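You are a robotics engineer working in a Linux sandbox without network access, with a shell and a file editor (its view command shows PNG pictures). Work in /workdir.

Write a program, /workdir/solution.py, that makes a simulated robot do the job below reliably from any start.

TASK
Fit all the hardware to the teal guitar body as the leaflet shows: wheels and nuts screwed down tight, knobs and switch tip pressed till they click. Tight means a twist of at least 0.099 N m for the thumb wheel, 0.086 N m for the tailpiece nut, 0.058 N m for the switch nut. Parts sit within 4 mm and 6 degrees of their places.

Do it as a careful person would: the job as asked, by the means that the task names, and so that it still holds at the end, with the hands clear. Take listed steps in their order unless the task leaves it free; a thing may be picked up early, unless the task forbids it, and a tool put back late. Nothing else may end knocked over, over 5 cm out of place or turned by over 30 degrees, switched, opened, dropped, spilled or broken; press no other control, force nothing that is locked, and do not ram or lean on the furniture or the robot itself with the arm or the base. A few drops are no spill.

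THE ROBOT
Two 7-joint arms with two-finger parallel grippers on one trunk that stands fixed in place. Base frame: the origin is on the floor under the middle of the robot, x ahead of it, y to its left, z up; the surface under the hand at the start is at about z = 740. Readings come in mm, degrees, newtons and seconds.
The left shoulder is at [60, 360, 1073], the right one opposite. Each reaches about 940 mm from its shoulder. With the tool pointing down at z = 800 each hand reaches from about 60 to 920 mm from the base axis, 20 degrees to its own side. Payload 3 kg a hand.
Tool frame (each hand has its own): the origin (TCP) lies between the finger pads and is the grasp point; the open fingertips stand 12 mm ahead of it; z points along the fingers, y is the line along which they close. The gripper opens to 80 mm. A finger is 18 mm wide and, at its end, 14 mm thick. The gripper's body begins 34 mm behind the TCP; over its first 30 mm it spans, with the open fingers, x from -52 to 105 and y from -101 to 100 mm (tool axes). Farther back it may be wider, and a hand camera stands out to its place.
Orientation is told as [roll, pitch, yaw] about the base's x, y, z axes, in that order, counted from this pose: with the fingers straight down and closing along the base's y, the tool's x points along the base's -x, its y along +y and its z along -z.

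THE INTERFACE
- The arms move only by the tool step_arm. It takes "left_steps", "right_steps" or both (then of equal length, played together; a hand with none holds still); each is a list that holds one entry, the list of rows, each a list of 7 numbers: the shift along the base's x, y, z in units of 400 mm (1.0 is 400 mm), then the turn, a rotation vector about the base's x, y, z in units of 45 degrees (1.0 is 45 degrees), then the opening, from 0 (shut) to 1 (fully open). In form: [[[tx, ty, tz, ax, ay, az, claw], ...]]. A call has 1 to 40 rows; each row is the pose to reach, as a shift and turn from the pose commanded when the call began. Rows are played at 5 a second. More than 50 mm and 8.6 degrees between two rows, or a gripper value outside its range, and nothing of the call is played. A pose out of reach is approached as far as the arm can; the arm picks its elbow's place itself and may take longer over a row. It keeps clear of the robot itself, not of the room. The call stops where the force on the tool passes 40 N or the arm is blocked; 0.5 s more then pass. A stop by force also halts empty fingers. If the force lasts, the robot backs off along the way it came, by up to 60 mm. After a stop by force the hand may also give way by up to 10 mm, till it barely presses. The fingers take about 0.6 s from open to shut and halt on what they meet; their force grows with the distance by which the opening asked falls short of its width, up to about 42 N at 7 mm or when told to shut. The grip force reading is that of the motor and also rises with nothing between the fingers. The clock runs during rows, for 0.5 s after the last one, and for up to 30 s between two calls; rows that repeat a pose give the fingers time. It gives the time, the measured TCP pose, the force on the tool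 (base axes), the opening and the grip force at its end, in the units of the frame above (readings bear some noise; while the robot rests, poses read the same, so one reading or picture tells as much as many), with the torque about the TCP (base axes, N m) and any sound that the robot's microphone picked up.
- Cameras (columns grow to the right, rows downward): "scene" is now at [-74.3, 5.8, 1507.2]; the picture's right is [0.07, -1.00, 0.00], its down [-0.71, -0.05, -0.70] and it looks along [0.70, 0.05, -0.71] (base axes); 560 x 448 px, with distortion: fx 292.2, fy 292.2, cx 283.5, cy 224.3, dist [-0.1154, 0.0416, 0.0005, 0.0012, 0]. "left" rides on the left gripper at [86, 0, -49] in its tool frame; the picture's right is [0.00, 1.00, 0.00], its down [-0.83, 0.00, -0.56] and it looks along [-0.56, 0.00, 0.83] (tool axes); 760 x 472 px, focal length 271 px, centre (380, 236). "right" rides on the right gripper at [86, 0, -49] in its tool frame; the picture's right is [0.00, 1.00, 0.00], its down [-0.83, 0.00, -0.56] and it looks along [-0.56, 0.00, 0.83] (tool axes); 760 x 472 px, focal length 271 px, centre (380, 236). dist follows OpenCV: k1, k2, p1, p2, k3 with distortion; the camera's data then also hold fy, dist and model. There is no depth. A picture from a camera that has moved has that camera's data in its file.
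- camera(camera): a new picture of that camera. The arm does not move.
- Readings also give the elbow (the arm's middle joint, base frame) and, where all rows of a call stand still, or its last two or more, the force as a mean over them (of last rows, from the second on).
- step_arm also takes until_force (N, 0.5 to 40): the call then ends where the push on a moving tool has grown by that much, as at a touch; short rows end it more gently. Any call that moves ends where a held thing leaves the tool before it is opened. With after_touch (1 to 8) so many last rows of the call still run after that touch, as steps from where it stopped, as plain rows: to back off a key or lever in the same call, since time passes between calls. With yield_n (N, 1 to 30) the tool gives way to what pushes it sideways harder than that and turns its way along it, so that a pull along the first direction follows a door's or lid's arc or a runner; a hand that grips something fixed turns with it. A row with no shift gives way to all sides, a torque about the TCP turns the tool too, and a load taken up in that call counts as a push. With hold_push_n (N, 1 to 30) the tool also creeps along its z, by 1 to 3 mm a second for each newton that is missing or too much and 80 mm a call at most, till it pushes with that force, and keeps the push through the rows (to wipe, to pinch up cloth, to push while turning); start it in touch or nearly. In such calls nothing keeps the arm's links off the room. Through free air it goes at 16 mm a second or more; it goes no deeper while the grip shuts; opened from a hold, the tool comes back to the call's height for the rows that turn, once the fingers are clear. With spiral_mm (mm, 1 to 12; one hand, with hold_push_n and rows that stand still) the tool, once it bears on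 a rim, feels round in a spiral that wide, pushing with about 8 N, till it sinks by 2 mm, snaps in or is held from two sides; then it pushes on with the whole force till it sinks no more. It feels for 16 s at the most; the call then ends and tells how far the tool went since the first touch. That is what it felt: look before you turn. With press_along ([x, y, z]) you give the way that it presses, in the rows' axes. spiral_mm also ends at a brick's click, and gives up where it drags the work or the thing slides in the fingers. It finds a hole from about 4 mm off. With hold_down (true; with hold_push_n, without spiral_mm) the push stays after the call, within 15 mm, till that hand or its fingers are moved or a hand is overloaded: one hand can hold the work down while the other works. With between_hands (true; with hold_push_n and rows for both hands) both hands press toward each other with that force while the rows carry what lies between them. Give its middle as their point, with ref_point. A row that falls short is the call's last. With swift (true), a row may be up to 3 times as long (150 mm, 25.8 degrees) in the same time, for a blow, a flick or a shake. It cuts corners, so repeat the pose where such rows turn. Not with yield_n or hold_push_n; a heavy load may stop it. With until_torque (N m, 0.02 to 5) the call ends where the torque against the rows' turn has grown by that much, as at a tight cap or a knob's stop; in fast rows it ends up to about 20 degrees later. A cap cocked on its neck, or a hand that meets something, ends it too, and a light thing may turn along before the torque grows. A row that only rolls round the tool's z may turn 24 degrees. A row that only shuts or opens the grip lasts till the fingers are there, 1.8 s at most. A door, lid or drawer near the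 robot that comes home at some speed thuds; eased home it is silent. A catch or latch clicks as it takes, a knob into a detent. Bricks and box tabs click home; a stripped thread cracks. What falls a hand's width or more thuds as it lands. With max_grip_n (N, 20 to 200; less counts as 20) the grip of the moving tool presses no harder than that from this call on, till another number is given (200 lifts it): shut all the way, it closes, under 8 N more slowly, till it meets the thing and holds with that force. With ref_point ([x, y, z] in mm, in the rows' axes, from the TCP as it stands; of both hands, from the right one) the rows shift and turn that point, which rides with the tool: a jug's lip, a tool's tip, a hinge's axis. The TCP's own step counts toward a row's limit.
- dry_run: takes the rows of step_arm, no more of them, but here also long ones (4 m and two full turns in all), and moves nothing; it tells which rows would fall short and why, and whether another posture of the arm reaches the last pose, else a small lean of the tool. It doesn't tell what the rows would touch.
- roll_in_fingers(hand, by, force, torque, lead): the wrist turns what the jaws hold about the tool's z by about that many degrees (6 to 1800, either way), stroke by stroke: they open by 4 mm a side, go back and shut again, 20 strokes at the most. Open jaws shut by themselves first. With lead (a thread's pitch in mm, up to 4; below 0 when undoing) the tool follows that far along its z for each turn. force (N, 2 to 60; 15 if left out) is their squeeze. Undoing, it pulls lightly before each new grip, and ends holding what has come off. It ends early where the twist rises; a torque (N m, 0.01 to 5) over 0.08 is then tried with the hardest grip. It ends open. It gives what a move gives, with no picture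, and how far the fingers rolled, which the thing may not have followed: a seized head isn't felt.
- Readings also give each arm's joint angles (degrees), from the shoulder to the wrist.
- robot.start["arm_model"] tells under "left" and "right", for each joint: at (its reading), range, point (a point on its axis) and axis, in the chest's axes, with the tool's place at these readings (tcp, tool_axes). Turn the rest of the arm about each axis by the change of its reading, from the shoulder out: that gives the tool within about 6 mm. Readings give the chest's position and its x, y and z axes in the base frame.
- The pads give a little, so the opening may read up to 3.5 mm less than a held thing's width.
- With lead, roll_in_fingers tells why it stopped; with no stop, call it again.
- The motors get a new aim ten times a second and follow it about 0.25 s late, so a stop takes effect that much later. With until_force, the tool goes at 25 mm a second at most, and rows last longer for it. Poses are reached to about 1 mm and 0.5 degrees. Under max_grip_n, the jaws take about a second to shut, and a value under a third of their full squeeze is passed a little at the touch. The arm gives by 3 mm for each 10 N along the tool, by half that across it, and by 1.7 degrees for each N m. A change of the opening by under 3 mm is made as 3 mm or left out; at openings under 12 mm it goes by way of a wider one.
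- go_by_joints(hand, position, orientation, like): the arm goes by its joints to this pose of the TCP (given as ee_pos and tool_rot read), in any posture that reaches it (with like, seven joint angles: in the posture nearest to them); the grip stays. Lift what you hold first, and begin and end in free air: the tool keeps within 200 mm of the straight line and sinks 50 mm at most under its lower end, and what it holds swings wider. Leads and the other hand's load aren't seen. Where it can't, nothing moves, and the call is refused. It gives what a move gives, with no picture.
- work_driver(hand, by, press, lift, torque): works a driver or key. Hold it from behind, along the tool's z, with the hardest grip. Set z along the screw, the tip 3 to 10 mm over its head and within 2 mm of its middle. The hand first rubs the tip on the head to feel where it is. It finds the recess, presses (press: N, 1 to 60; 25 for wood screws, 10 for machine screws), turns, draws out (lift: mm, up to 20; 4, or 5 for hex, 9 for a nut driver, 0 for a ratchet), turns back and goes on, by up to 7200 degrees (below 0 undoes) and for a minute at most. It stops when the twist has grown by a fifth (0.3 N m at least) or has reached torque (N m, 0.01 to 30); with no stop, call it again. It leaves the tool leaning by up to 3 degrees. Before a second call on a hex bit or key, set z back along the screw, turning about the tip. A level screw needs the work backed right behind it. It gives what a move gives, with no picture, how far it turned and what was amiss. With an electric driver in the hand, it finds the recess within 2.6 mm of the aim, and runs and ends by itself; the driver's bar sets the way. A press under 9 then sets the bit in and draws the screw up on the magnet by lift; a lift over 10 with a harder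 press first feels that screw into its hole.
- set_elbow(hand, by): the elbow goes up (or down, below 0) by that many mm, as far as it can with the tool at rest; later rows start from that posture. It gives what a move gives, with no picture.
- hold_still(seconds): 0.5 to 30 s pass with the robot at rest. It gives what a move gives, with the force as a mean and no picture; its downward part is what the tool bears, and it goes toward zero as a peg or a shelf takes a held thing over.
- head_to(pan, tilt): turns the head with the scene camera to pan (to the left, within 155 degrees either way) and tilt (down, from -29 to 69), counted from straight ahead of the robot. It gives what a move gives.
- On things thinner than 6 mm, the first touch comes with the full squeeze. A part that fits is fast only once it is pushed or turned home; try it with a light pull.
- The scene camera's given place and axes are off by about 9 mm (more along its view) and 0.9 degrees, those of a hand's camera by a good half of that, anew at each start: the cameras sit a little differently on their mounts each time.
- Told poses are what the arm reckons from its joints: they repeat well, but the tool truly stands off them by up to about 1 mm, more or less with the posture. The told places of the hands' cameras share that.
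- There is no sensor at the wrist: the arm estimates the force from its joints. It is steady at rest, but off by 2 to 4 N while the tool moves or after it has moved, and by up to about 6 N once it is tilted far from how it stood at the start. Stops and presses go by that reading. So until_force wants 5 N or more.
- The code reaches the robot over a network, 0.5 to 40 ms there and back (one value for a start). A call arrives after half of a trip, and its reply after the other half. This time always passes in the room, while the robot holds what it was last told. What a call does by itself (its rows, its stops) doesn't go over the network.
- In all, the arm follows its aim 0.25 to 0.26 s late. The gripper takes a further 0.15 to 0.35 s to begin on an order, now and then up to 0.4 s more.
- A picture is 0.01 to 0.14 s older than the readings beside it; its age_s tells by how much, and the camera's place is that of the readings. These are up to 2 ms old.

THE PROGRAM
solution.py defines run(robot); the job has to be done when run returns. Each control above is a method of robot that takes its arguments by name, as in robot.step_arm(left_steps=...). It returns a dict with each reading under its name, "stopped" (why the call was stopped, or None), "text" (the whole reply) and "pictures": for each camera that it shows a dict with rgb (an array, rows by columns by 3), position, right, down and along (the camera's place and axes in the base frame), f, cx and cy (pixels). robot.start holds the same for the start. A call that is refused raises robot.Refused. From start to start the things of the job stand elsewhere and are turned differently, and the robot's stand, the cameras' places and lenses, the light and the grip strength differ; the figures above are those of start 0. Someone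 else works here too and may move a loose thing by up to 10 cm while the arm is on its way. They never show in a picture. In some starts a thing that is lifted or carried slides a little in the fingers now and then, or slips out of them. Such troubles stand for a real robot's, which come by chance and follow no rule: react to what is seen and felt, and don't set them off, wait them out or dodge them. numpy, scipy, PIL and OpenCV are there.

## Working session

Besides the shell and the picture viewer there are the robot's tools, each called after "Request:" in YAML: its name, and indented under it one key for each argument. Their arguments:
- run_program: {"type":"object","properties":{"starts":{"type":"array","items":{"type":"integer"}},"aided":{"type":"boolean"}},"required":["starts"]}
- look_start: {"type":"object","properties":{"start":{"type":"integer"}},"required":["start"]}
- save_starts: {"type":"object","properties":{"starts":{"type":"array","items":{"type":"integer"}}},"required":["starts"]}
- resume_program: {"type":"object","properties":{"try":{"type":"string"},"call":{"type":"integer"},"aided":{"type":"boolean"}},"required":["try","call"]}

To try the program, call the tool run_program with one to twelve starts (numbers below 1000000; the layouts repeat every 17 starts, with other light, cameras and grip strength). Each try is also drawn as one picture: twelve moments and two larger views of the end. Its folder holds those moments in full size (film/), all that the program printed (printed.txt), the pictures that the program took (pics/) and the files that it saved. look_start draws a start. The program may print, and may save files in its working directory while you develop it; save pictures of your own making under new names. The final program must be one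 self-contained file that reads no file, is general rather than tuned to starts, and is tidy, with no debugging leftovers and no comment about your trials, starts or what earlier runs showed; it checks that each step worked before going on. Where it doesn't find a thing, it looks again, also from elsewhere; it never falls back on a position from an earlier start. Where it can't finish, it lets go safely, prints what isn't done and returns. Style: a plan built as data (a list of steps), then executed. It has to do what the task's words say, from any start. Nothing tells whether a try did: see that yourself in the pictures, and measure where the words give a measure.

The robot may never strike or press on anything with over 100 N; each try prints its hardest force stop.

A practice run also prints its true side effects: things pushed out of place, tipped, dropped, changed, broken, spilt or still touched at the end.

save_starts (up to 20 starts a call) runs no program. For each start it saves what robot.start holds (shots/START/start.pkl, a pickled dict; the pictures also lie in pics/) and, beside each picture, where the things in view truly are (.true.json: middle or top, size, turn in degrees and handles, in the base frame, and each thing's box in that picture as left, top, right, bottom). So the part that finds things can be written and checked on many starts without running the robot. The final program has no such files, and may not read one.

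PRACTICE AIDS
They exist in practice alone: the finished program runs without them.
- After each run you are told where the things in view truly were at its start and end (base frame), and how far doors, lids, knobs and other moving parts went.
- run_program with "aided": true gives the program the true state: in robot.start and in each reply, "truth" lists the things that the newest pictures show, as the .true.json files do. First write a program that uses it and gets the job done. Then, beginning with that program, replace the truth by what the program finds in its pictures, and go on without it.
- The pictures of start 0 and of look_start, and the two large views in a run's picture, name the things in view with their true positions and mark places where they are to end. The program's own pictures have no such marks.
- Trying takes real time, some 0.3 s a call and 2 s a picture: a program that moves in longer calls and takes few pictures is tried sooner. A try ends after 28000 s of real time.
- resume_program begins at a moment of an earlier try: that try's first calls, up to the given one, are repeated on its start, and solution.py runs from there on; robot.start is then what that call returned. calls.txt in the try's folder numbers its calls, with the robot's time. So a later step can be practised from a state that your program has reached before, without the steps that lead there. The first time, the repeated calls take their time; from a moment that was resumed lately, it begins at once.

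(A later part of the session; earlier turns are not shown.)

```bash
cd /workdir && cat src/00_head.py src/10_geometry.py src/20_model.py
```

```text
"""Fits the hardware to the guitar body as the leaflet shows.

Lengths are in mm, angles in degrees, forces in N and twists in N m.
"""
import contextlib
import copy
import functools
import itertools
from dataclasses import dataclass, field, replace

import cv2
import numpy as np
from scipy import ndimage
from scipy.interpolate import CubicSpline
from scipy.spatial.transform import Rotation

# ---------------------------------------------------------------------------------------------
# Poses and solids
# ---------------------------------------------------------------------------------------------


def pose(at=(0, 0, 0), yaw=0.0, pitch=0.0):
    """The 4 x 4 pose at a point, pitched about y and then turned about z."""
    cy, sy = np.cos(np.radians(yaw)), np.sin(np.radians(yaw))
    cp, sp = np.cos(np.radians(pitch)), np.sin(np.radians(pitch))
    return np.array([[cy * cp, -sy, cy * sp, at[0]], [sy * cp, cy, sy * sp, at[1]],
                     [-sp, 0, cp, at[2]], [0, 0, 0, 1.0]])


def nudge(step):
    """The pose of a shift and a rotation vector."""
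    result = pose(step[:3])
    result[:3, :3] = Rotation.from_rotvec(step[3:6], degrees=True).as_matrix()
    return result


def tool_pose(aim):
    """The tool's pose at an aim (x, y, z, yaw, pitch). A positive pitch raises the camera's side."""
    return pose(aim[:3], *aim[3:]) * (-1, 1, -1, 1)


def aim_of(tool):
    return np.r_[tool[:3, 3], heading(tool), np.degrees(np.arctan2(tool[2, 0], -tool[2, 2]))]


def between(aims, stride, swing):
    """The stations after the first aim, at most a stride and a swing apart, along straight legs."""
    stations = []
    for a, b in zip(aims, aims[1:]):
        count = int(max(np.linalg.norm((b - a)[:3]) / stride, np.linalg.norm((b - a)[3:]) / swing)) + 1
        stations += list(np.linspace(a, b, count + 1)[1:])
    return stations


def carry(frame, points):
    """Points given in a frame, told in its parent."""
    return np.asarray(points, float) @ frame[:3, :3].T + frame[:3, 3]


def within(frame, points):
    """Points given in a frame's parent, told in the frame."""
    return (np.asarray(points, float) - frame[:3, 3]) @ frame[:3, :3]


def heading(frame):
    return np.degrees(np.arctan2(-frame[0, 1], frame[1, 1]))


def wrap(angle, period=360.0):
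    return (angle + period / 2) % period - period / 2


def apart(a, b):
    """The level distance between two points."""
    return float(np.hypot(a[0] - b[0], a[1] - b[1]))


def line(a, b, spacing=3.0):
    """Points along a straight edge, and its direction at each."""
    a, b = np.asarray(a, float), np.asarray(b, float)
    length = np.linalg.norm(b - a)
    count = max(2, round(length / spacing))
    share = (np.arange(count)[:, None] + 0.5) / count
    return np.hstack([a + (b - a) * share, np.tile((b - a) / length, (count, 1))])


def circle(x, y, z, radius):
    turn = np.linspace(0, 2 * np.pi, max(10, round(2.6 * radius)), endpoint=False)
    cos, sin = np.cos(turn), np.sin(turn)
    return np.c_[x + radius * cos, y + radius * sin, z + 0 * cos, -sin, cos, 0 * cos]


def rectangle(x, y, z, length, width, spacing=3.0):
    corners = [(x + a * length / 2, y + b * width / 2, z) for a, b in ((-1, -1), (1, -1), (1, 1), (-1, 1))]
    return np.vstack([line(corners[i - 1], corners[i], spacing) for i in range(4)])


def loop(corners, spacing=2.5):
    """Points evenly spread round a closed polygon, and its direction at each."""
    sides = np.roll(corners, -1, axis=0) - corners
    lengths = np.linalg.norm(sides, axis=1)
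    starts = np.cumsum(lengths) - lengths
    stations = np.arange(spacing / 2, lengths.sum(), spacing)
    side = np.searchsorted(starts, stations, side='right') - 1
    ways = sides[side] / lengths[side, None]
    return np.hstack([corners[side] + ways * (stations - starts[side])[:, None], ways])


def moved(frame, edges):
    """Edge points (place and direction) given in a frame, told in its parent."""
    return np.hstack([carry(frame, edges[:, :3]), edges[:, 3:] @ frame[:3, :3].T])


class Solid:
    """A box (size along x, y and z) or a drum (diameter, height) that stands on its frame.

    From the height `shoulder` up it narrows, by `inset` all round. Marks are edges on its top.
    """

    def __init__(self, size, frame=None, shoulder=0.0, inset=0.0, marks=()):
        self.size, self.shoulder, self.inset, self.marks = size, shoulder, inset, marks
        self.frame = np.eye(4) if frame is None else frame
        self.round, self.height = len(size) == 2, size[-1]
        self.half = np.array([size[0], size[-2], size[-1]]) / 2

    def placed(self, frame):
        result = copy.copy(self)
        result.frame = frame @ self.frame
        return result

    def rim(self, z, inset=0.0):
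        x, y = self.half[:2] - inset
        return circle(0, 0, z, x) if self.round else rectangle(0, 0, z, 2 * x, 2 * y)

    def corners(self):
        turn = np.linspace(0, 2 * np.pi, 32, endpoint=False)
        unit = np.c_[np.cos(turn), np.sin(turn)] if self.round else np.array([(1, 1), (1, -1), (-1, 1), (-1, -1)])
        return np.vstack([np.c_[unit * (self.half[:2] - inset), np.full(len(unit), z)]
                          for z, inset in ((0, 0), (self.shoulder, 0), (self.height, self.inset))])

    def edges(self, eye):
        """The edges seen from the eye: the outline, the creases within it and the marks."""
        eye = within(self.frame, eye)
        sight = (0, 0, self.half[2]) - eye
        sight /= np.linalg.norm(sight)
        corners = self.corners()
        flat = (corners - eye) / ((corners - eye) @ sight)[:, None] @ np.linalg.svd(sight[None])[2][1:].T
        hull = corners[cv2.convexHull(flat.astype(np.float32), returnPoints=False)[:, 0]]
        creases, marks = np.zeros((2, 0, 6))
        for z, inset, seen, extra in ((0, 0, eye[2] < 0, ()), (self.height, self.inset, eye[2] > self.height, self.marks)):
            if seen:
                rim = self.rim(z, inset)
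                creases = rim[rim[:, 4] * (eye[0] - rim[:, 0]) > rim[:, 3] * (eye[1] - rim[:, 1])]
                marks = np.vstack([marks, *extra])
        return [moved(self.frame, edges) for edges in (loop(hull), creases, marks)]

    def hides(self, points, eye, margin=-0.3):
        """Which of the points lie behind or within the solid, grown by the margin."""
        start = within(self.frame, points) - [0, 0, self.half[2]]
        way = within(self.frame, eye) - [0, 0, self.half[2]] - start
        way = np.where(np.abs(way) < 1e-9, 1e-9, way)
        half = self.half + margin
        ends = np.sort([(-half - start) / way, (half - start) / way], axis=0)
        enter, leave = np.maximum(ends[0].max(1), 0), np.minimum(ends[1].min(1), 1)
        hidden = enter < leave
        if self.round:
            nearest = np.clip(-(start * way)[:, :2].sum(1) / (way[:, :2] ** 2).sum(1), enter, leave)
            hidden &= np.linalg.norm((start + nearest[:, None] * way)[:, :2], axis=1) < half[0]
        return hidden

    def distance(self, points):
        """How far the points are from the solid; negative within it."""
        local = np.abs(within(self.frame, points) - [0, 0, self.half[2]])
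        if self.round:
            return outside_by(np.c_[np.hypot(local[:, 0], local[:, 1]), local[:, 2]] - self.half[1:])
        return outside_by(local - self.half)

    def surface(self, spacing):
        """Points spread over its faces."""
        axes = [np.linspace(-half, half, int(2 * half / spacing) + 2) for half in self.half]
        points = np.stack(np.meshgrid(*axes), -1).reshape(-1, 3)
        points = points[np.isclose(np.abs(points), self.half).any(1)]
        if self.round:
            points[:, :2] *= (np.abs(points[:, :2]).max(1) / (np.hypot(*points[:, :2].T) + 1e-9))[:, None]
        return carry(self.frame, points + (0, 0, self.half[2]))


def outside_by(beyond):
    """The signed distances of points that lie by these amounts beyond faces at right angles."""
    return np.linalg.norm(np.maximum(beyond, 0), axis=1) + np.minimum(beyond.max(1), 0)


def span(x, y, z):
    """The box between the given bounds."""
    return Solid((abs(x[1] - x[0]), abs(y[1] - y[0]), abs(z[1] - z[0])), pose((np.mean(x), np.mean(y), min(z))))


def unhidden(edges, eye, solids, margin=-0.3):
    for solid in solids:
        edges = edges[~solid.hides(edges[:, :3], eye, margin)]
    return edges


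# ---------------------------------------------------------------------------------------------
# The robot's hand, the body and the hardware
# ---------------------------------------------------------------------------------------------

TABLE, BODY_TOP = 740.0, 782.0
HAND_CAMERA = np.array([[0, -0.8273, -0.5618, 86], [1, 0, 0, 0], [0, -0.5618, 0.8273, -49], [0, 0, 0, 1]])
MOUNT_SPREAD = (3, 3, 3, 0.5, 0.5, 0.5)
EDGE_STRENGTH = 0.4
FINGERTIP, FINGER_WIDTH = 12.2, 18.0
PALM = [span((-23, 23), (-101, 101), (-95, -37)), span((-52, -23), (-18, 18), (-88, -45)),
        span((23, 85), (-8, 8), (-88, -58)), span((-12, 12), (-12, 12), (-25, 0)).placed(HAND_CAMERA),
        span((-28, 28), (-95, 95), (-160, -95)), Solid((92, 188), pose((0, 0, -292)))]


def finger_solids(gap, tip=10.0):
    return [span((-9, 9), (side * (gap / 2 + inner), side * (gap / 2 + outer)), z) for side in (1, -1)
            for inner, outer, z in ((0, 14, (-6, tip)), (8, 22, (-16, -6)), (0, 26, (-40, -16)))]


@functools.lru_cache(maxsize=None)
def hand_points(gap):
    """Points spread over the hand, in the tool's frame."""
    return np.vstack([solid.surface(6) for solid in finger_solids(gap, FINGERTIP)]
                     + [solid.surface(10) for solid in PALM])


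def fingers_below(pitch):
    """How far the fingers reach below the TCP."""
    return FINGERTIP * np.cos(np.radians(pitch)) + FINGER_WIDTH / 2 * abs(np.sin(np.radians(pitch)))


def pad_edges(gap):
    """The edges of the dark finger pads that the hand's camera sees, in the tool's frame."""
    lines = (((8.8, 9.35, 7), (8.8, 9.35, -4)), ((8.8, 2, 9.45), (8.8, 13, 9.45)),
             ((8.8, 1.5, -5.7), (8.8, 7.5, -5.7)), ((-8.8, 1.5, -5.7), (-8.8, 7, -5.7)),
             ((6, 8.1, -6), (-6, 8.1, -6)))
    return np.vstack([line(*[(x, side * (gap / 2 + y), z) for x, y, z in ends], spacing=1.5)
                      for side in (1, -1) for ends in lines])


# The body's frame lies on its top face, in the middle of the bridge cavity, with x toward the neck.
POSTS, STUDS, SWITCH = ((-55, 37), (-55, -37)), ((-107, 41), (-107, -41)), (125, 86)
INNER_SHAFTS, OUTER_SHAFTS = ((-33, -96), (-111, -88)), ((-76.6, -124.7), (-151, -100))
CONTOUR = np.array([
    (179.5, 28.5), (175.0, 50.0), (180.5, 73.2), (192.8, 87.8), (196.6, 98.7), (187.4, 114.2),
    (161.0, 119.0), (124.8, 118.7), (92.5, 109.8), (63.0, 103.3), (33.2, 108.9), (-6.7, 124.8),
    (-47.0, 139.1), (-87.0, 147.3), (-126.8, 140.4), (-155.5, 124.5), (-175.2, 90.4), (-184.9, 50.2),
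    (-187.8, 0.0), (-184.8, -50.1), (-175.4, -90.4), (-156.2, -126.4), (-127.1, -143.2), (-87.0, -149.8),
    (-47.0, -141.2), (-7.2, -126.4), (32.9, -109.8), (63.0, -102.6), (92.6, -109.0), (129.0, -114.3),
    (156.8, -109.7), (170.3, -94.1), (161.5, -73.8), (157.5, -58.0), (165.9, -42.7), (175.5, -27.7)])
RECESSES = np.vstack([rectangle(0, 0, 0, 40, 72), rectangle(82, 0, 0, 40, 72), line((125, -25, 0), (125, 25, 0)),
                      line((125, 27, 0), (170, 27, 0)), line((125, -27, 0), (170, -27, 0))])
POCKETS = [span((-20, 20), (-36, 36), (-16, 40)), span((62, 102), (-36, 36), (-16, 40)), span((125, 191), (-27, 27), (-22, 40))]
BULK = [span(x, y, (TABLE - BODY_TOP, -1.5)) for x, y in (
    ((-180, -20), (-120, 115)), ((20, 62), (-36, 36)), ((102, 125), (-36, 36)), ((-20, 160), (36, 105)), ((-20, 160), (-105, -36)))]
FITTINGS = [Solid(size, pose((*at, 0))) for places, sizes in (
    (POSTS, ((12, 2.5), (5, 26))), (STUDS, ((16, 2.5), (8, 24))), ((SWITCH,), ((12, 11), (3.6, 28))),
    (INNER_SHAFTS + OUTER_SHAFTS, ((12, 2.5), (5.7, 14)))) for at in places for size in sizes]


def smooth_contour():
    run_length = np.r_[0, np.cumsum(np.linalg.norm(np.diff(CONTOUR, axis=0), axis=1))]
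    spline, stations = CubicSpline(run_length, np.c_[CONTOUR, np.full(len(CONTOUR), -1.6)]), np.arange(0, run_length[-1], 7)
    return np.hstack([spline(stations), spline(stations, 1)])


OUTLINE = smooth_contour()
OFF_OUTLINE = np.array([[-cv2.pointPolygonTest(OUTLINE[:, :2].astype(np.float32), (x, y), True)
                         for y in range(-300, 301, 4)] for x in range(-300, 301, 4)])

# The leaflet's frame lies on the table under the middle of its lower edge. It leans back by 30 degrees.
LEAFLET_FACE = pose((0, 0, 6), pitch=30)
LEAFLET_EDGES = moved(LEAFLET_FACE, np.vstack(
    [line((0, -202, z), (0, 202, z), 12) for z in (0, 96, 183, 271, 297)]
    + [line((0, y, z), (0, y, 271), 8) for y, z in ((-210, 0), (-101, 96), (0, 8), (101, 96), (210, 0))]))

# The ways a colour may look, as bounds on log ratios to the surroundings. Gold tops may glare white.
COLOURS = {
    'black': [{'darkest': (-9, -0.45), 'warmth': (-9, 0.15)}],
    'gold': [{'warmth': (0.3, 9), 'redness': (-9, 0.25)},
             {'top': (0.25, 9), 'darkest': (-0.45, 9), 'top warmth': (-9, 0.05)}],
    'cream': [{'top': (0.12, 9), 'warmth': (-9, 0.27)}],
    'chrome': [{'top': (-0.45, 9), 'warmth': (-9, 0.17)}],
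    'orange': [{'redness': (0.38, 9)}]}


@dataclass(frozen=True, eq=False)
class Kind:
    """A kind of part. Its frame lies in the middle of its underside, with y along its length.

    `hold` is the TCP's height over its underside, `stand` the height of the stand that it may
    lie on, and `tilt` the way it is laid out: upright (0), on its side (90) or upside down (180).
    `spots` (x, y, z, radius) are a blind hole or poles, which tell its top from its underside.
    """
    name: str
    solid: Solid
    colour: str
    hold: float = 13.0
    stand: float = 0.0
    tilt: int = 0
    spots: tuple = ()

    @property
    def long(self):
        """Whether it is too long to go between the fingers lengthwise."""
        return self.solid.size[-2] > 72

    @property
    def may_tip(self):
        """Whether it can come to lie on its side, and be righted from there."""
        return not self.long and self.solid.height > 4

    def extent(self, tilt):
        """Its size along x, y and z when it is tipped about y."""
        return 2 * self.solid.half[::-1 if tilt == 90 else 1]

    def rest(self, tilt):
        """Its frame when it is tipped about y, in the level frame under its middle."""
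        return pose((0, 0, self.extent(tilt)[2] / 2), pitch=tilt) @ pose((0, 0, -self.solid.height / 2))

    def lying(self, tilt, at=(0, 0, 0), yaw=0.0):
        return Part(self, pose(at, yaw) @ self.rest(tilt), tilt)


def pierced(size, radius, places=((0, 0),), **shape):
    return Solid(size, marks=[circle(x, y, size[-1], radius) for x, y in places], **shape)


POLES = list(itertools.product((-9, 9), np.linspace(-25, 25, 6)))
POLE_SPOTS = tuple((x, y, 30, 2.4) for x, y in POLES)
KNOB = Solid((24.5, 16), shoulder=7, inset=1.1)
TAILPIECE = Kind('tailpiece', pierced((17.8, 103.7, 11.8), 4.75, ((0, -41), (0, 41))), 'gold')
BRIDGE = Kind('bridge', pierced((14, 91.7, 9.5), 3.2, ((0, -37), (0, 37))), 'gold')
BLACK_PICKUP = Kind('black pickup', pierced((37.3, 69.3, 30), 2.4, POLES, shoulder=29, inset=0.8), 'black', 31,
                    spots=POLE_SPOTS)
GOLD_PICKUP = Kind('gold pickup', Solid((37.3, 69.3, 30), shoulder=29, inset=0.8), 'gold', 31, spots=POLE_SPOTS)
PICKUP_RING = Kind('pickup ring', Solid((49.3, 89.3, 8), marks=[rectangle(0, 0, 8, 40, 72)]), 'cream', 14.5)
WHEEL = Kind('thumb wheel', pierced((21.6, 8), 2.8), 'gold')
TAILPIECE_NUT = Kind('tailpiece nut', pierced((21.6, 10.7), 4.3), 'black')
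SWITCH_RING = Kind('switch ring', pierced((36, 2), 6.55), 'cream', 8, stand=18)
SWITCH_NUT = Kind('switch nut', pierced((20, 8), 6.2), 'chrome')
SWITCH_TIP = Kind('switch tip', Solid((12, 18), shoulder=14.5, inset=2), 'orange', tilt=90, spots=((0, 0, 0, 2.1),))
CREAM_KNOB = Kind('cream knob', KNOB, 'cream', 16, spots=((0, 0, 0, 3.1),))
BLACK_KNOB = Kind('black knob', KNOB, 'black', 16, spots=((0, 0, 0, 3.1),))
KINDS = (TAILPIECE, BRIDGE, BLACK_PICKUP, GOLD_PICKUP, PICKUP_RING, WHEEL, TAILPIECE_NUT, SWITCH_RING,
         SWITCH_NUT, SWITCH_TIP, CREAM_KNOB, BLACK_KNOB)


@dataclass(frozen=True, eq=False)
class Step:
    """Puts a part at its place on the body, and screws or presses it home if that is asked.

    The heights are of the part's underside over the body's top: where it meets what it goes
    over or into (`entry`), where it comes to rest by itself (`start`) and where it is home (`seat`).
    """
    kind: Kind
    place: tuple
    entry: float
    start: float
    seat: float
    finish: str = 'rest'
    lead: float = 0.0
    tight: float = 0.0

    def frame(self, height, yaw=0.0):
        return pose((*self.place, height), yaw)


PLAN = [
    Step(TAILPIECE, (-107, 0), 24, 3, 3),
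    *(Step(WHEEL, post, 26, 7.4, 2.5, 'screw', lead=0.8, tight=0.099) for post in POSTS),
    Step(BRIDGE, (-55, 0), 26, 10.5, 10.5),
    *(Step(TAILPIECE_NUT, stud, 24, 22.2, 14.7, 'screw', lead=1.25, tight=0.086) for stud in STUDS),
    Step(BLACK_PICKUP, (0, 0), 0, -16, -16),
    Step(GOLD_PICKUP, (82, 0), 0, -16, -16),
    Step(PICKUP_RING, (0, 0), 14, 0, 0),
    Step(PICKUP_RING, (82, 0), 14, 0, 0),
    Step(SWITCH_RING, SWITCH, 11, 0, 0),
    Step(SWITCH_NUT, SWITCH, 11, 8, 2, 'screw', lead=1.0, tight=0.058),
    Step(SWITCH_TIP, SWITCH, 28, 22, 16.5, 'press'),
    *(Step(CREAM_KNOB, shaft, 15, 4.5, 3, 'press') for shaft in INNER_SHAFTS),
    *(Step(BLACK_KNOB, shaft, 15, 4.5, 3, 'press') for shaft in OUTER_SHAFTS)]
```

```bash
cd /workdir && cat src/30_view.py src/40_find.py
```

```text
# ---------------------------------------------------------------------------------------------
# Pictures, and fitting edges to them
# ---------------------------------------------------------------------------------------------


class View:
    """A picture with its camera's pose. A hand's picture also knows the tool's pose and opening."""

    def __init__(self, picture, tcp=None, gap=0.0, mount=np.zeros(6)):
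        self.picture, self.gap = picture, gap
        self.camera = pose(picture['position'])
        self.camera[:3, :3] = np.transpose([picture['right'], picture['down'], picture['along']])
        self.blinds = []
        if tcp is not None:
            self.tool = self.camera @ np.linalg.inv(HAND_CAMERA)
            self.tool[:3, 3] = tcp
            self.blinds = [solid.placed(self.tool) for solid in finger_solids(gap)]
            self.remount(mount)
        self.tones = np.log(np.asarray(picture['rgb'], np.float32) + 12)

    def remount(self, mount):
        self.camera = self.tool @ HAND_CAMERA @ nudge(mount)

    def structure(self):
        """The picture's structure tensor, which tells the strength and the direction of its edges."""
        bright = cv2.GaussianBlur(np.exp(self.tones / 2), (0, 0), 0.7)
        du, dv = (cv2.Sobel(bright, -1, *order, scale=1 / 8) for order in ((1, 0), (0, 1)))
        return cv2.GaussianBlur(np.dstack([(du * du).sum(2), (du * dv).sum(2), (dv * dv).sum(2)]), (0, 0), 0.8)

    @property
    def eye(self):
        return self.camera[:3, 3]

    def project(self, points):
        local = within(self.camera, points)
        flat = local[..., :2] / np.maximum(local[..., 2:], 1e-3)
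        if 'dist' in self.picture:
            square = (flat ** 2).sum(-1, keepdims=True)
            flat = flat * (1 + self.picture['dist'][0] * square + self.picture['dist'][1] * square ** 2)
        focal = self.picture['f'], self.picture.get('fy', self.picture['f'])
        return np.clip(flat * focal + (self.picture['cx'] - 0.5, self.picture['cy'] - 0.5), -1e4, 1e4)

    def frames(self, points):
        """Which of the points lie within the picture."""
        pixels = self.project(points)
        return ((pixels > 4) & (pixels < np.array(self.tones.shape[1::-1]) - 5)).all(-1)

    def shows(self, points):
        """Which of the points lie within the picture, clear of the fingers and what they hold."""
        seen = self.frames(points)
        for solid in self.blinds:
            seen &= ~solid.hides(points, self.eye, 1.5)
        return seen

    def sample(self, pixels, image=None):
        """The log colours (or the values of another image) at an array of rows of pixels."""
        return cv2.remap(self.tones if image is None else image, pixels.astype(np.float32), None,
                         cv2.INTER_LINEAR, borderMode=cv2.BORDER_REPLICATE)

    def across(self, edges):
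        """The pixels of edge points, and the unit normals of the edges there."""
        pixels = self.project(edges[:, :3])
        along = self.project(edges[:, :3] + 0.05 * edges[:, 3:]) - pixels
        return pixels, along[:, ::-1] * (-1, 1) / (np.linalg.norm(along, axis=1, keepdims=True) + 1e-12)

    def find_edges(self, pixels, normals, reach):
        """For each pixel, the offset along its normal to the likeliest edge, and that edge's strength."""
        offsets = np.arange(-reach - 2, reach + 2.01, 0.25)
        probes = pixels[:, None] + offsets[:, None] * normals[:, None]
        along = normals[:, None, ::-1] * (-1, 1)
        profile = np.sqrt(np.exp(np.mean([self.sample(probes + k * along) for k in (-1, 0, 1)], axis=0)))
        slope = np.linalg.norm(ndimage.gaussian_filter1d(profile, 2.5, axis=1, order=1), axis=2) * 4
        before, middle, after, offsets = slope[:, :-2], slope[:, 1:-1], slope[:, 2:], offsets[1:-1]
        peaks = (middle > before) & (middle >= after) & (np.abs(offsets) <= reach)
        best = np.arange(len(pixels)), (peaks * np.sqrt(middle) * np.exp(-0.5 * (offsets / reach) ** 2)).argmax(1)
        shift = 0.5 * (before - after)[best] / ((before - 2 * middle + after)[best] - 1e-9)
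        return offsets[best[1]] + 0.25 * np.clip(shift, -1, 1), middle[best] * peaks[best]

    def support(self, edges, slack=1.3):
        """For each edge point, how clearly the picture shows an edge there, from 0 to 1."""
        if not len(edges):
            return np.zeros(0)
        offset, strength = self.find_edges(*self.across(edges), 2.0)
        return np.clip(strength / EDGE_STRENGTH - 0.25, 0, 1) * np.exp(-0.5 * (offset / slack) ** 2)


def fit_edges(sightings, spread, reaches):
    """Finds the parameters, near zero and of the given spread, that lay edges best on pictures.

    sightings(x) lists (view, edges, place); place(x) sets the view's camera and gives the edges' frame.
    """
    x, weights = np.zeros(len(spread)), 1 / np.square(spread)
    for reach in reaches:
        normal_matrix, pull = np.diag(weights), -weights * x
        for view, edges, place in sightings(x):
            if len(edges) < 3:
                continue
            shifted = [view.project(carry(place(x + step), edges[:, :3])) for step in 0.01 * np.eye(len(x))]
            pixels, normals = view.across(moved(place(x), edges))
            slopes = ((np.array(shifted) - pixels) * normals).sum(2).T / 0.01
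            offset, strength = view.find_edges(pixels, normals, reach)
            trust = np.clip(strength / EDGE_STRENGTH - 0.25, 0, 1.5) / (1 + (offset / (0.25 * reach + 0.15)) ** 2)
            normal_matrix += slopes.T @ (slopes * trust[:, None])
            pull += slopes.T @ (trust * offset)
        x = x + np.linalg.solve(normal_matrix, pull)
    return x


# ---------------------------------------------------------------------------------------------
# Finding things
# ---------------------------------------------------------------------------------------------


def level_grid(centre, half, cell, z):
    x, y = (np.arange(c - h, c + h + cell / 2, cell) for c, h in zip(centre, np.broadcast_to(half, 2)))
    return np.stack(np.meshgrid(x, y, [z], indexing='ij'), -1)[:, :, 0]


def edge_responses(view, grid):
    """For each of eight directions, how clearly an edge runs that way at each point of a level grid."""
    pixels = view.project(grid).astype(np.float32)
    uu, uv, vv = np.moveaxis(view.sample(pixels, view.structure), 2, 0)
    per_x, per_y = np.gradient(pixels, axis=(0, 1))
    seen, responses = view.frames(grid), []
    for turn in np.arange(8, dtype=np.float32) * np.pi / 8:
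        u, v = np.moveaxis(per_x * np.cos(turn) + per_y * np.sin(turn), 2, 0)
        along = np.abs(uu * u * u + 2 * uv * u * v + vv * v * v) / (u * u + v * v + 1e-9)
        response = (np.sqrt(np.abs(uu + vv - along)) - 1.3 * np.sqrt(along)) / EDGE_STRENGTH
        responses.append(np.where(seen, np.clip(response, 0, 1), 0.2).astype(np.float32))
    return responses


def match_level(view, edges, centre, half, z, yaws, cell):
    """Slides level edges over the plane at z. Gives the grid, and per cell the best score and its yaw."""
    border = int(np.linalg.norm(edges[:, :2], axis=1).max() / cell) + 2
    grid = level_grid(centre, np.asarray(half) + border * cell, cell, z)
    responses = {height: edge_responses(view, grid + (0, 0, height)) for height in set(edges[:, 2])}
    grid = grid[border:-border, border:-border]
    best, best_yaw = np.zeros((2, *grid.shape[:2]), np.float32)
    for yaw in yaws:
        turned, score = moved(pose(yaw=yaw), edges), np.zeros_like(best)
        ways = np.round(np.arctan2(turned[:, 4], turned[:, 3]) * 8 / np.pi).astype(int) % 8
        for (i, j), height, way in zip(np.round(turned[:, :2] / cell).astype(int) + border, edges[:, 2], ways):
            score += responses[height][way][i:i + score.shape[0], j:j + score.shape[1]]
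        best_yaw[score > best] = yaw
        best = np.maximum(best, score)
    return grid, best / len(edges), best_yaw


def shifted(frame, x):
    """The frame moved by x, y and z, and turned about its own upright by the yaw."""
    result = pose(yaw=x[3]) @ frame
    result[:3, 3] = frame[:3, 3] + x[:3]
    return result


def is_teal(tones):
    return tones[..., 1:].min(-1) - tones[..., 0] > 0.25


def spot_teal(view):
    """Roughly where the body lies: the middle of the largest teal patch on the plane of its top."""
    grid = level_grid((600, 0), (450, 700), 5, BODY_TOP)
    teal = is_teal(view.sample(view.project(grid))) & view.frames(grid)
    labels, count = ndimage.label(ndimage.binary_opening(teal, iterations=2))
    areas = np.bincount(labels.ravel())[1:] * 25
    return grid[labels == areas.argmax() + 1].mean(0) if count and areas.max() > 25000 else None


class Body:
    """The guitar body. `parts` are the solids of the parts that are fitted, `doubtful` of one that may be."""

    def __init__(self, frame):
        self.frame, self.parts, self.doubtful = frame, {}, []

    @property
    def solids(self):
        """What stands on its top."""
        return [solid.placed(self.frame) for solid in (*FITTINGS, *self.parts.values())]

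    @property
    def bulk(self):
        return [solid.placed(self.frame) for solid in BULK]

    def pocket_at(self, point):
        """The pocket that the point lies in or over, or None."""
        pockets = (pocket.placed(self.frame) for pocket in POCKETS)
        return next((pocket for pocket in pockets if pocket.distance(point[None])[0] < 0), None)

    def room(self, points):
        """How far the points are from its wood. Room over its top and its pockets' floors counts tenfold."""
        rooms = [outside_by(np.c_[self.off_outline(points), 10 * (points[:, 2] - BODY_TOP)])]
        for pocket in POCKETS:
            local = within(self.frame @ pocket.frame, points)
            rooms.append(np.c_[pocket.half[:2] - np.abs(local[:, :2]), 10 * local[:, 2]].min(1))
        return np.max(rooms, axis=0)

    def off_outline(self, points):
        """How far the points lie outside its outline, seen from above."""
        cells = (within(self.frame, points)[:, :2] + 300) / 4
        return ndimage.map_coordinates(OFF_OUTLINE, cells.T, order=1, mode='nearest')

    def edges(self, view, frame):
        """The edges of the body and of the round parts on it that the view would show, were it at that frame."""
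        eye = within(frame, view.eye)
        far = OUTLINE[:, 4] * (eye[0] - OUTLINE[:, 0]) + 10 < OUTLINE[:, 3] * (eye[1] - OUTLINE[:, 1])
        own = np.vstack([RECESSES, OUTLINE[far]] + [solid.edges(eye)[0] for solid in FITTINGS])
        parts = [*self.parts.values(), *self.doubtful]
        edges = np.vstack([unhidden(own, eye, parts, 1.5)]
                          + [solid.edges(eye)[0][::2] for solid in self.parts.values() if solid.round])
        edges = edges[view.shows(carry(frame, edges[:, :3]))]
        return unhidden(edges, eye, FITTINGS + parts)

    def track(self, view, guess):
        """The frame near the guess that fits the view, and the share of its edges found there."""
        fits = []
        for offset in ((0, 0), (4, 0), (-4, 0), (0, 4), (0, -4)):
            start = guess @ pose((*offset, 0))
            place = functools.partial(shifted, start)
            frame = place(fit_edges(lambda x: [(view, self.edges(view, place(x)), place)],
                                    (5, 5, 0.3, 3), (8, 6, 4, 3, 2, 1.5)))
            support = view.support(moved(frame, self.edges(view, frame)))
            fits.append((frame, support.sum() / max(len(support), 60)))
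            if fits[-1][1] > 0.7:
                break
        return max(fits, key=lambda fit: fit[1])

    def search(self, view, centre, half, yaws):
        """The best frame in a square of the plane and among the yaws, and the share of its edges found."""
        grid, score, yaw = match_level(view, np.vstack([RECESSES[::2], OUTLINE]), centre, half, BODY_TOP, yaws, 2.0)
        best = np.unravel_index(score.argmax(), score.shape)
        return self.track(view, pose(grid[best], yaw[best]))


def pad_sightings(views, mount):
    for view in views:
        def on_tool(x, view=view):
            view.remount(mount + x[:6])
            return view.tool
        yield view, pad_edges(view.gap), on_tool


def mount_from_pads(views):
    """How a camera sits on its mount, from where it sees the dark pads beside the white fingers."""
    shifts = np.array(list(itertools.product(range(-14, 15), range(-14, 15), range(-26, 27, 2))), float)
    pairs = [((8.8, 11.8, z), (8.8, 6.5, z), 0.7) for z in (7, 2, -3)]
    pairs += [((x, 11, -8), (x, 5, -6), 0.7) for x in (4, -4)]
    pairs += [((8.8, y, 12), (8.8, y, 7.5), 0.3) for y in (4, 7)]
    score = 0
    for view, side, (light, dark, cap) in itertools.product(views, (1, -1), pairs):
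        local = within(HAND_CAMERA, (np.array([light, dark]) + (0, view.gap / 2, 0)) * (1, side, 1))
        local = local[:, None] - shifts
        pixels = local[..., :2] / local[..., 2:] * view.picture['f'] + (view.picture['cx'], view.picture['cy'])
        step = -np.diff(view.sample(pixels - 0.5).mean(2), axis=0)[0]
        score = score + np.minimum(step if cap > 0.5 else np.abs(step), cap)
    mount = np.r_[shifts[np.argmax(score)], 0, 0, 0]
    return mount + fit_edges(lambda x: pad_sightings(views, mount), MOUNT_SPREAD, (5, 4, 3, 2, 2))


def calibrate(views, body, mount):
    """Refines a camera's mount on the pads and the body. Gives it, and the share of edges found."""
    def sightings(x):
        yield from pad_sightings(views, mount)
        for view in views:
            def on_body(x, view=view):
                view.remount(mount + x[:6])
                return shifted(body.frame, x[6:])
            yield view, body.edges(view, on_body(x))[::2], on_body
    x = fit_edges(sightings, MOUNT_SPREAD + (4, 4, 0.6, 2), (12, 10, 8, 6, 5, 4, 3, 2, 1.5, 1.5))
    share = min(view.support(moved(place(x), edges)).mean() for view, edges, place in sightings(x))
    body.frame = shifted(body.frame, x[6:])
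    return mount + x[:6], share
```

```bash
cd /workdir && cat src/45_parts.py src/47_room.py src/50_arm.py
```

```text
@dataclass(eq=False)
class Part:
    """A part at a frame. `tilt` is the way it lies, or will lie once it is put down."""
    kind: Kind
    frame: np.ndarray
    tilt: int = 0
    score: float = 1.0

    @property
    def ground(self):
        """The level frame under its middle."""
        return self.frame @ np.linalg.inv(self.kind.rest(self.tilt))

    @property
    def on_stand(self):
        return self.kind.stand and abs(self.ground[2, 3] - TABLE - self.kind.stand) < 1.2

    @property
    def on_body(self):
        return self.ground[2, 3] > TABLE + 10 and not self.on_stand

    @property
    def top(self):
        return self.ground[2, 3] + self.kind.extent(self.tilt)[2]

    @property
    def turns(self):
        """The period of its yaw as it lies, or 0 where the yaw doesn't matter."""
        return 360 if self.tilt == 90 else 0 if self.kind.solid.round else 180

    @property
    def reversed(self):
        """The same shape at the same place, with its top and its underside exchanged."""
        return replace(self.kind.lying(180 - self.tilt, self.ground[:3, 3], heading(self.ground) + 180), score=self.score)

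    @property
    def solid(self):
        return self.kind.solid.placed(self.frame)

    @property
    def middle(self):
        return carry(self.frame, (0, 0, self.kind.solid.height / 2))

    @property
    def width(self):
        """Its size along the y of the frame that it is given in: between the fingers, for a held part."""
        return 2 * self.kind.solid.half[np.abs(self.frame[1, :3]).argmax()]

    def edges(self, view, screens=()):
        """The outline, creases and marks that the view would show of it."""
        return [unhidden(edges[view.shows(edges[:, :3])], view.eye, screens, 1.0)
                for edges in self.solid.edges(view.eye)]


def refine(part, views, screens=(), reaches=(4, 3, 2, 1.5), spread=None):
    """The part, shifted, turned and pitched about its middle till its edges fit the views.

    Unless a spread is given for those five, it only slides and turns on its support.
    """
    centre = pose(part.middle, heading(part.frame))

    def place(x):
        return centre @ pose(x[:3], *x[3:]) @ np.linalg.inv(centre) @ part.frame

    def sightings(x):
        for view in views:
            edges = np.vstack(replace(part, frame=place(x)).edges(view, screens))
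            yield view, moved(np.linalg.inv(place(x)), edges), place
    spread = spread or (3, 3, 0.2, 6 if part.turns else 0.01, 0.01)
    return replace(part, frame=place(fit_edges(sightings, spread, reaches)))


def colour_match(part, view):
    """How well the part's top and sides, against what lies round it, have its colour; from 0 to 1.

    On the body, which has colours of its own, a part only has to stand out.
    """
    solid = part.solid
    sides = moved(solid.frame, solid.rim(0.4 * solid.height, 0.2))
    sides = sides[~solid.hides(sides[:, :3], view.eye, -0.5)]
    around = moved(solid.frame, solid.rim(0, -9))
    around = around[~solid.hides(around[:, :3], view.eye, 3)]
    top = moved(solid.frame, solid.rim(solid.height, solid.inset + 2))
    top, sides, around = (np.median(view.sample(view.project(edges[None, :, :3]))[0], axis=0) if len(edges) else None
                          for edges in (top, sides, around))
    red, green, blue = (np.array([top, top if sides is None else sides]) - (0 if around is None else around)).T
    if part.on_body:
        return 0.0 if is_teal(top) else min(np.abs([red, green, blue]).max() / 0.3, 1)
    light = (red + green + blue) / 3
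    tints = {'top': light[0], 'darkest': light.min(), 'redness': (red - green).max(),
             'warmth': (red - blue).max(), 'top warmth': (red - blue)[0]}
    return max(np.prod([np.clip(min(tints[tint] - low, high - tints[tint]) / 0.15 + 1, 0, 1)
                        for tint, (low, high) in look.items()]) for look in COLOURS[part.kind.colour])


def shape_match(part, view, screens=()):
    """How well the view shows the part's edges, from 0 to 1, and what share of its outline is in sight.

    The short edges of a box count as much as its long ones.
    """
    outline, creases, marks = part.edges(view, screens)
    groups = [(outline, 3), (creases, 1), (marks, 2)]
    if not part.solid.round:
        sides = np.vstack([outline, creases])
        long = np.abs(sides[:, 3:] @ part.frame[:3, 1]) > 0.9
        groups = [(sides[long], 2), (sides[~long], 2), (marks, 2)]
    groups = [(view.support(edges, 0.7 if part.solid.round else 1.2).mean(), weight)
              for edges, weight in groups if len(edges) > 3]
    match = sum(support * weight for support, weight in groups) / max(1, sum(weight for _, weight in groups))
    return match, len(outline) / len(part.solid.edges(view.eye)[0])


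def spot_contrast(part, view):
    """How much the part's spots stand out from the face round them, were it lying that way."""
    contrasts = []
    for x, y, z, radius in part.kind.spots:
        probes = np.vstack([circle(x, y, z, 0.25 * radius), circle(x, y, z, radius + 1.3)])[:, :3]
        shifts = level_grid((0, 0), 1.8, 0.6, 0).reshape(-1, 1, 3)
        tones = view.sample(view.project(carry(part.frame, probes + shifts)))
        middle, (low, high) = tones[:, :10].mean(1), np.percentile(tones[:, 10:], (10, 90), axis=1)
        contrasts.append(np.maximum(low - middle, middle - high).max())
    return float(np.percentile(contrasts, 75))


def appraise(part, views, screens=()):
    """The part with its score: how surely the views show it there. Near views count most."""
    scores, weights = [0.0], [1e-9]
    for view in views:
        match, share = shape_match(part, view, screens)
        if share > 0.5:
            scores.append(match * colour_match(part, view))
            weights.append((300 * share / np.linalg.norm(view.eye - part.middle)) ** 3)
    return replace(part, score=float(np.average(scores, weights=weights)))


def propose(view, model, centre, half, base):
    """Places on the level `base` at which the view may show a part that lies like the model."""
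    solid, (x, y, z) = model.kind.solid, model.kind.extent(model.tilt)
    if model.tilt == 90:
        edges = np.vstack([rectangle(0, 0, height, x, y) for height in ((z / 2,) if solid.round else (0, z))])
    else:
        edges = np.vstack([solid.rim(z, solid.inset), solid.rim(0), *(solid.marks if len(solid.marks) < 3 else ())])
    cell, yaws = (1.25, range(0, model.turns // 2 or 1, 15)) if solid.round else (2.0, range(0, 180, 3))
    grid, score, yaw = match_level(view, edges[::1 + len(edges) // 90], centre, half, base, yaws, cell)
    peaks = np.argwhere((score == ndimage.maximum_filter(score, 7)) & (score > 0.35))
    for i, j in sorted(peaks, key=lambda peak: -score[tuple(peak)]):
        for flip in range(0, model.turns or 1, 180):
            yield model.kind.lying(model.tilt, (*grid[i, j, :2], base), yaw[i, j] + flip)


def find_parts(views, models, centre, half, base, allowed, screens=()):
    """The parts like these models that the views may show on the level `base`, or on their stands."""
    for model, view in itertools.product(models, views):
        for level in {base, base + model.kind.stand}:
            likely = (part for part in propose(view, model, centre, half, level) if allowed(part)
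                      and view.shows(part.middle[None])[0] and colour_match(part, view) > 0.3)
            for part in itertools.islice(likely, 8):
                yield appraise(refine(refine(part, [view], screens, (3, 2)), views, screens, (2, 1.5)), views, screens)


def likeliest(parts, wanted):
    """The parts that are likely enough, best first, each at a place of its own.

    A part beyond the wanted kinds has to be the likelier.
    """
    chosen = []
    for part in sorted(parts, key=lambda part: -part.score):
        surplus = [other.kind for other in chosen].count(part.kind) >= wanted.count(part.kind)
        if part.score > (0.6 if surplus else 0.35) and not any(overlap(part, other) for other in chosen):
            chosen.append(part)
    return chosen


def overlap(a, b):
    """Whether two parts would take up the same room, seen from above."""
    return any(p.solid.distance(np.r_[q.middle[:2], p.middle[2]][None])[0] < 0.7 * q.kind.solid.half[0]
               for p, q in ((a, b), (b, a)))


def find_table_front(views, body):
    """The x of the table's front edge: the last long, straight edge before the body. None if unseen."""
    grid = level_grid((body.frame[0, 3] - 270, body.frame[1, 3]), (150, 560), 1.5, TABLE)
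    beside = np.abs(grid[0, :, 1] - body.frame[1, 3]) > 230
    along_y = np.max([edge_responses(view, grid)[4] for view in views], axis=0)[:, beside].mean(1)
    rows = np.flatnonzero(along_y > 0.7)
    return grid[rows[-1], 0, 0] - 2 if len(rows) else None


def find_table_side(views, front, middle, sign):
    """The y at which the table ends on that side of the middle, or at which it leaves the arms' reach."""
    grid = level_grid((front + 260, middle + sign * 480), (240, 100), 1.5, TABLE)[:, ::sign]
    along_x = np.max([edge_responses(view, grid)[0] for view in views], axis=0).mean(0)
    return grid[0, np.append(np.flatnonzero(along_x > 0.85), -1)[0], 1]


def find_leaflet(views, wall, body):
    """The frame of the leaflet that leans before the wall, and the share of its edges found."""
    places = level_grid((wall - 210, body.frame[1, 3]), (70, 280), 4, TABLE).reshape(-1, 1, 3)
    edges, trials = LEAFLET_EDGES[::3], []
    for yaw in range(-8, 9, 2):
        turned, score = moved(pose(yaw=yaw), edges), 0
        for view in views:
            pixels = view.project(places + turned[:, :3])
            u, v = np.moveaxis(view.project(places + turned[:, :3] + turned[:, 3:]) - pixels, 2, 0)
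            uu, uv, vv = np.moveaxis(view.sample(pixels, view.structure), 2, 0)
            along = np.abs(uu * u * u + 2 * uv * u * v + vv * v * v) / (u * u + v * v + 1e-9)
            response = np.clip((np.sqrt(np.abs(uu + vv - along)) - 1.3 * np.sqrt(along)) / EDGE_STRENGTH * 2, 0, 1)
            score = score + np.where(view.frames(places + turned[:, :3]), response, 0.2).mean(1)
        trials.append((score.max(), yaw, places[score.argmax(), 0]))
    _, yaw, place = max(trials, key=lambda trial: trial[0])
    guess = pose(place, yaw)

    def sightings(x):
        for view in views:
            edges = LEAFLET_EDGES[view.shows(carry(shifted(guess, x), LEAFLET_EDGES[:, :3]))]
            yield view, edges, lambda x: shifted(guess, x)
    x = fit_edges(sightings, (5, 5, 0.5, 2), (4, 3, 2, 2))
    support = np.concatenate([view.support(moved(place(x), edges)) for view, edges, place in sightings(x)])
    return shifted(guess, x), support.sum() / max(len(support), 150)


# ---------------------------------------------------------------------------------------------
# The arms
# ---------------------------------------------------------------------------------------------

FULL_GRIP, FIRM_GRIP, LIGHT_GRIP = 200, 34, 20
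TOUCH = 7.0


class Trouble(Exception):
    """Something didn't go as it should."""


class Arm:
    """One arm. `held` is the part in its fingers, in the tool's frame."""

    def __init__(self, robot, side):
        self.robot, self.side, self.sign = robot, side, 1 if side == 'left' else -1
        self.shoulder = np.array([60, 360 * self.sign, 1073])
        self.mid_wrist = -45 * self.sign
        self.rest = np.array([330.0, 560 * self.sign, 1000, 0, 0])
        self.mount, self.held, self.clicked = np.zeros(6), None, False
        self.read(robot.start)
        self.opening, self.plain_joints = self.gap, self.joints

    def read(self, reply):
        at, angles, self.joints, force, torque, self.gap = (reply[f'{self.side}_{name}'] for name in (
            'ee_pos', 'tool_rot', 'joint angles', 'ft_force', 'ft_torque', 'finger_gap'))
        self.tool = pose(at)
        self.tool[:3, :3] = Rotation.from_euler('xyz', angles, degrees=True).as_matrix() * (-1, 1, -1)
        wound = self.bearing(at) + self.sign * self.joints[6]
        self.aim = np.r_[at, wound + wrap(angles[2] - wound), angles[1]]
        self.push, self.twist = force[2], torque[2]
        self.clicked |= any(row.startswith('heard') and ('snap' in row or 'click' in row)
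                            for row in reply['text'].splitlines())

    def bearing(self, point):
        return np.degrees(np.arctan2(point[1] - self.shoulder[1], point[0] - self.shoulder[0]))

    def winding(self, aim):
        """How far the wrist is wound from the middle of its range at the aim."""
        tool = tool_pose(aim)
        wrist = carry(tool, (0, 0, -210))
        forearm = (wrist - self.shoulder - (0, 0, 0.2 * apart(wrist, self.shoulder))) @ tool[:3, :2]
        plain = aim[3] - self.bearing(wrist)
        return plain + wrap(np.degrees(np.arctan2(-forearm[1], -forearm[0])) - plain) - self.mid_wrist

    def wind(self, aim):
        """The aim, with its yaw counted as the wrist has to wind for it."""
        return aim - (0, 0, 0, 360 * round(self.winding(aim) / 360), 0)

    def reaches(self, aim, spare=1.0):
        """Whether the aim lies within the arm's reach and the wrist's range, with something to spare."""
        tool = tool_pose(aim)
        wrist = carry(tool, (0, 0, -210)) - self.shoulder
        along = wrist @ tool[:3, 2]
        stretch = np.hypot(along, np.linalg.norm(wrist - along * tool[:3, 2]) - 88)
        return (214 + 10 * spare < stretch < 718 - 10 * spare and abs(self.winding(aim)) < 158 - 20 * spare
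                and self.sign * aim[1] > -320)

    def rows(self, stations):
        """The rows that lead to the stations. A turn of over 180 degrees keeps its sense."""
        rows = []
        for aim in stations:
            turn = Rotation.from_matrix(tool_pose(aim)[:3, :3] @ self.tool[:3, :3].T).as_rotvec(degrees=True)
            if abs(aim[3] - self.aim[3]) > 150 and turn[2] * (aim[3] - self.aim[3]) < 0:
                turn *= 1 - 360 / np.linalg.norm(turn)
            rows.append([*(aim[:3] - self.aim[:3]) / 400, *turn / 45])
        return rows

    def steps(self, rows):
        return {f'{self.side}_steps': [[[*map(float, row), float(np.clip(self.opening / 80, 0, 1))] for row in rows]]}

    def can_follow(self, aims):
        rows = self.rows(between([self.aim, *aims], 150, 45))
        return len(rows) <= 40 and 'fall short' not in self.robot.dry_run(**self.steps(rows))['text']

    def play(self, rows, **options):
        """Plays the rows, and tells whether they ran to their end."""
        try:
            reply = self.robot.step_arm(**self.steps(rows), **options)
        except self.robot.Refused as refusal:
            raise Trouble(f'a move was refused: {refusal}') from refusal
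        self.read(reply)
        if self.held and self.gap < 3:
            name, self.held = self.held.kind.name, None
            raise Trouble(f'the {name} has left the fingers')
        return not reply['stopped']

    def spans(self, width, skewed=False):
        """Whether the shut fingers have a thing of that width between them."""
        return width - 4 < self.gap < width + (40 if skewed else 1.5)

    def go(self, *aims, stride=35.0, swing=8.0, **options):
        """Moves through the aims, and tells whether it did so without a stop."""
        stations = between([self.aim, *aims], stride, swing)
        return all(self.play(self.rows(stations[first:first + 25]), **options) for first in range(0, len(stations), 25))

    def move(self, *aims, **options):
        """Moves through the aims in free air, and makes sure that it has arrived."""
        if not self.go(*aims, **options):
            raise Trouble(f'the {self.side} hand was stopped on its way')
        if np.abs(self.aim - aims[-1]).max() > 8:
            raise Trouble(f'the {self.side} hand fell short of its aim')

    def feel_to(self, *aims, stride=5.0):
        """Moves slowly through the aims till it touches something. Tells whether it met nothing."""
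        return self.go(*aims, stride=stride, until_force=TOUCH)

    def roll(self, by, sink=0.0, swing=23.0):
        """Turns the upright hand about its own axis, and lets it sink as it turns."""
        last = np.r_[0, 0, -sink / 400, -self.tool[:3, 2] * by / 45]
        if not self.play(np.linspace(0, last, int(abs(by) / swing) + 2)[1:]):
            raise Trouble(f'the {self.side} hand was stopped as it turned')

    def unwind(self):
        """Goes to rest by the joints, in the posture that the arm began with."""
        with contextlib.suppress(self.robot.Refused):
            self.read(self.robot.go_by_joints(hand=self.side, position=self.rest[:3].tolist(), orientation=[0, 0, 0],
                                              like=list(self.plain_joints)))

    def stay(self, count=1, **options):
        return self.play(np.zeros((count, 6)), **options)

    def open(self, gap):
        self.held, self.opening = None, min(gap, 80.0)
        self.stay(2)

    def close(self, force=FULL_GRIP):
        self.opening = 0.0
        self.stay(3, max_grip_n=force)

    def look(self):
        self.stay()
        return View(self.robot.camera(camera=self.side)['pictures'][self.side], self.aim[:3], self.gap, self.mount)


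def camera_aim(eye, yaw, pitch):
    """The aim that brings the hand's camera to the given point."""
    return np.r_[np.subtract(eye, carry(tool_pose((0, 0, 0, yaw, pitch)), HAND_CAMERA[:3, 3])), yaw, pitch]


def backed(aim, height):
    """The aim, drawn back along the fingers till the TCP is at least at that height."""
    along = tool_pose(aim)[:3, 2]
    return aim + np.r_[along, 0, 0] * max(0.0, height - aim[2]) / along[2]


def lifted(aim, by):
    return aim + (0, 0, by, 0, 0)
```

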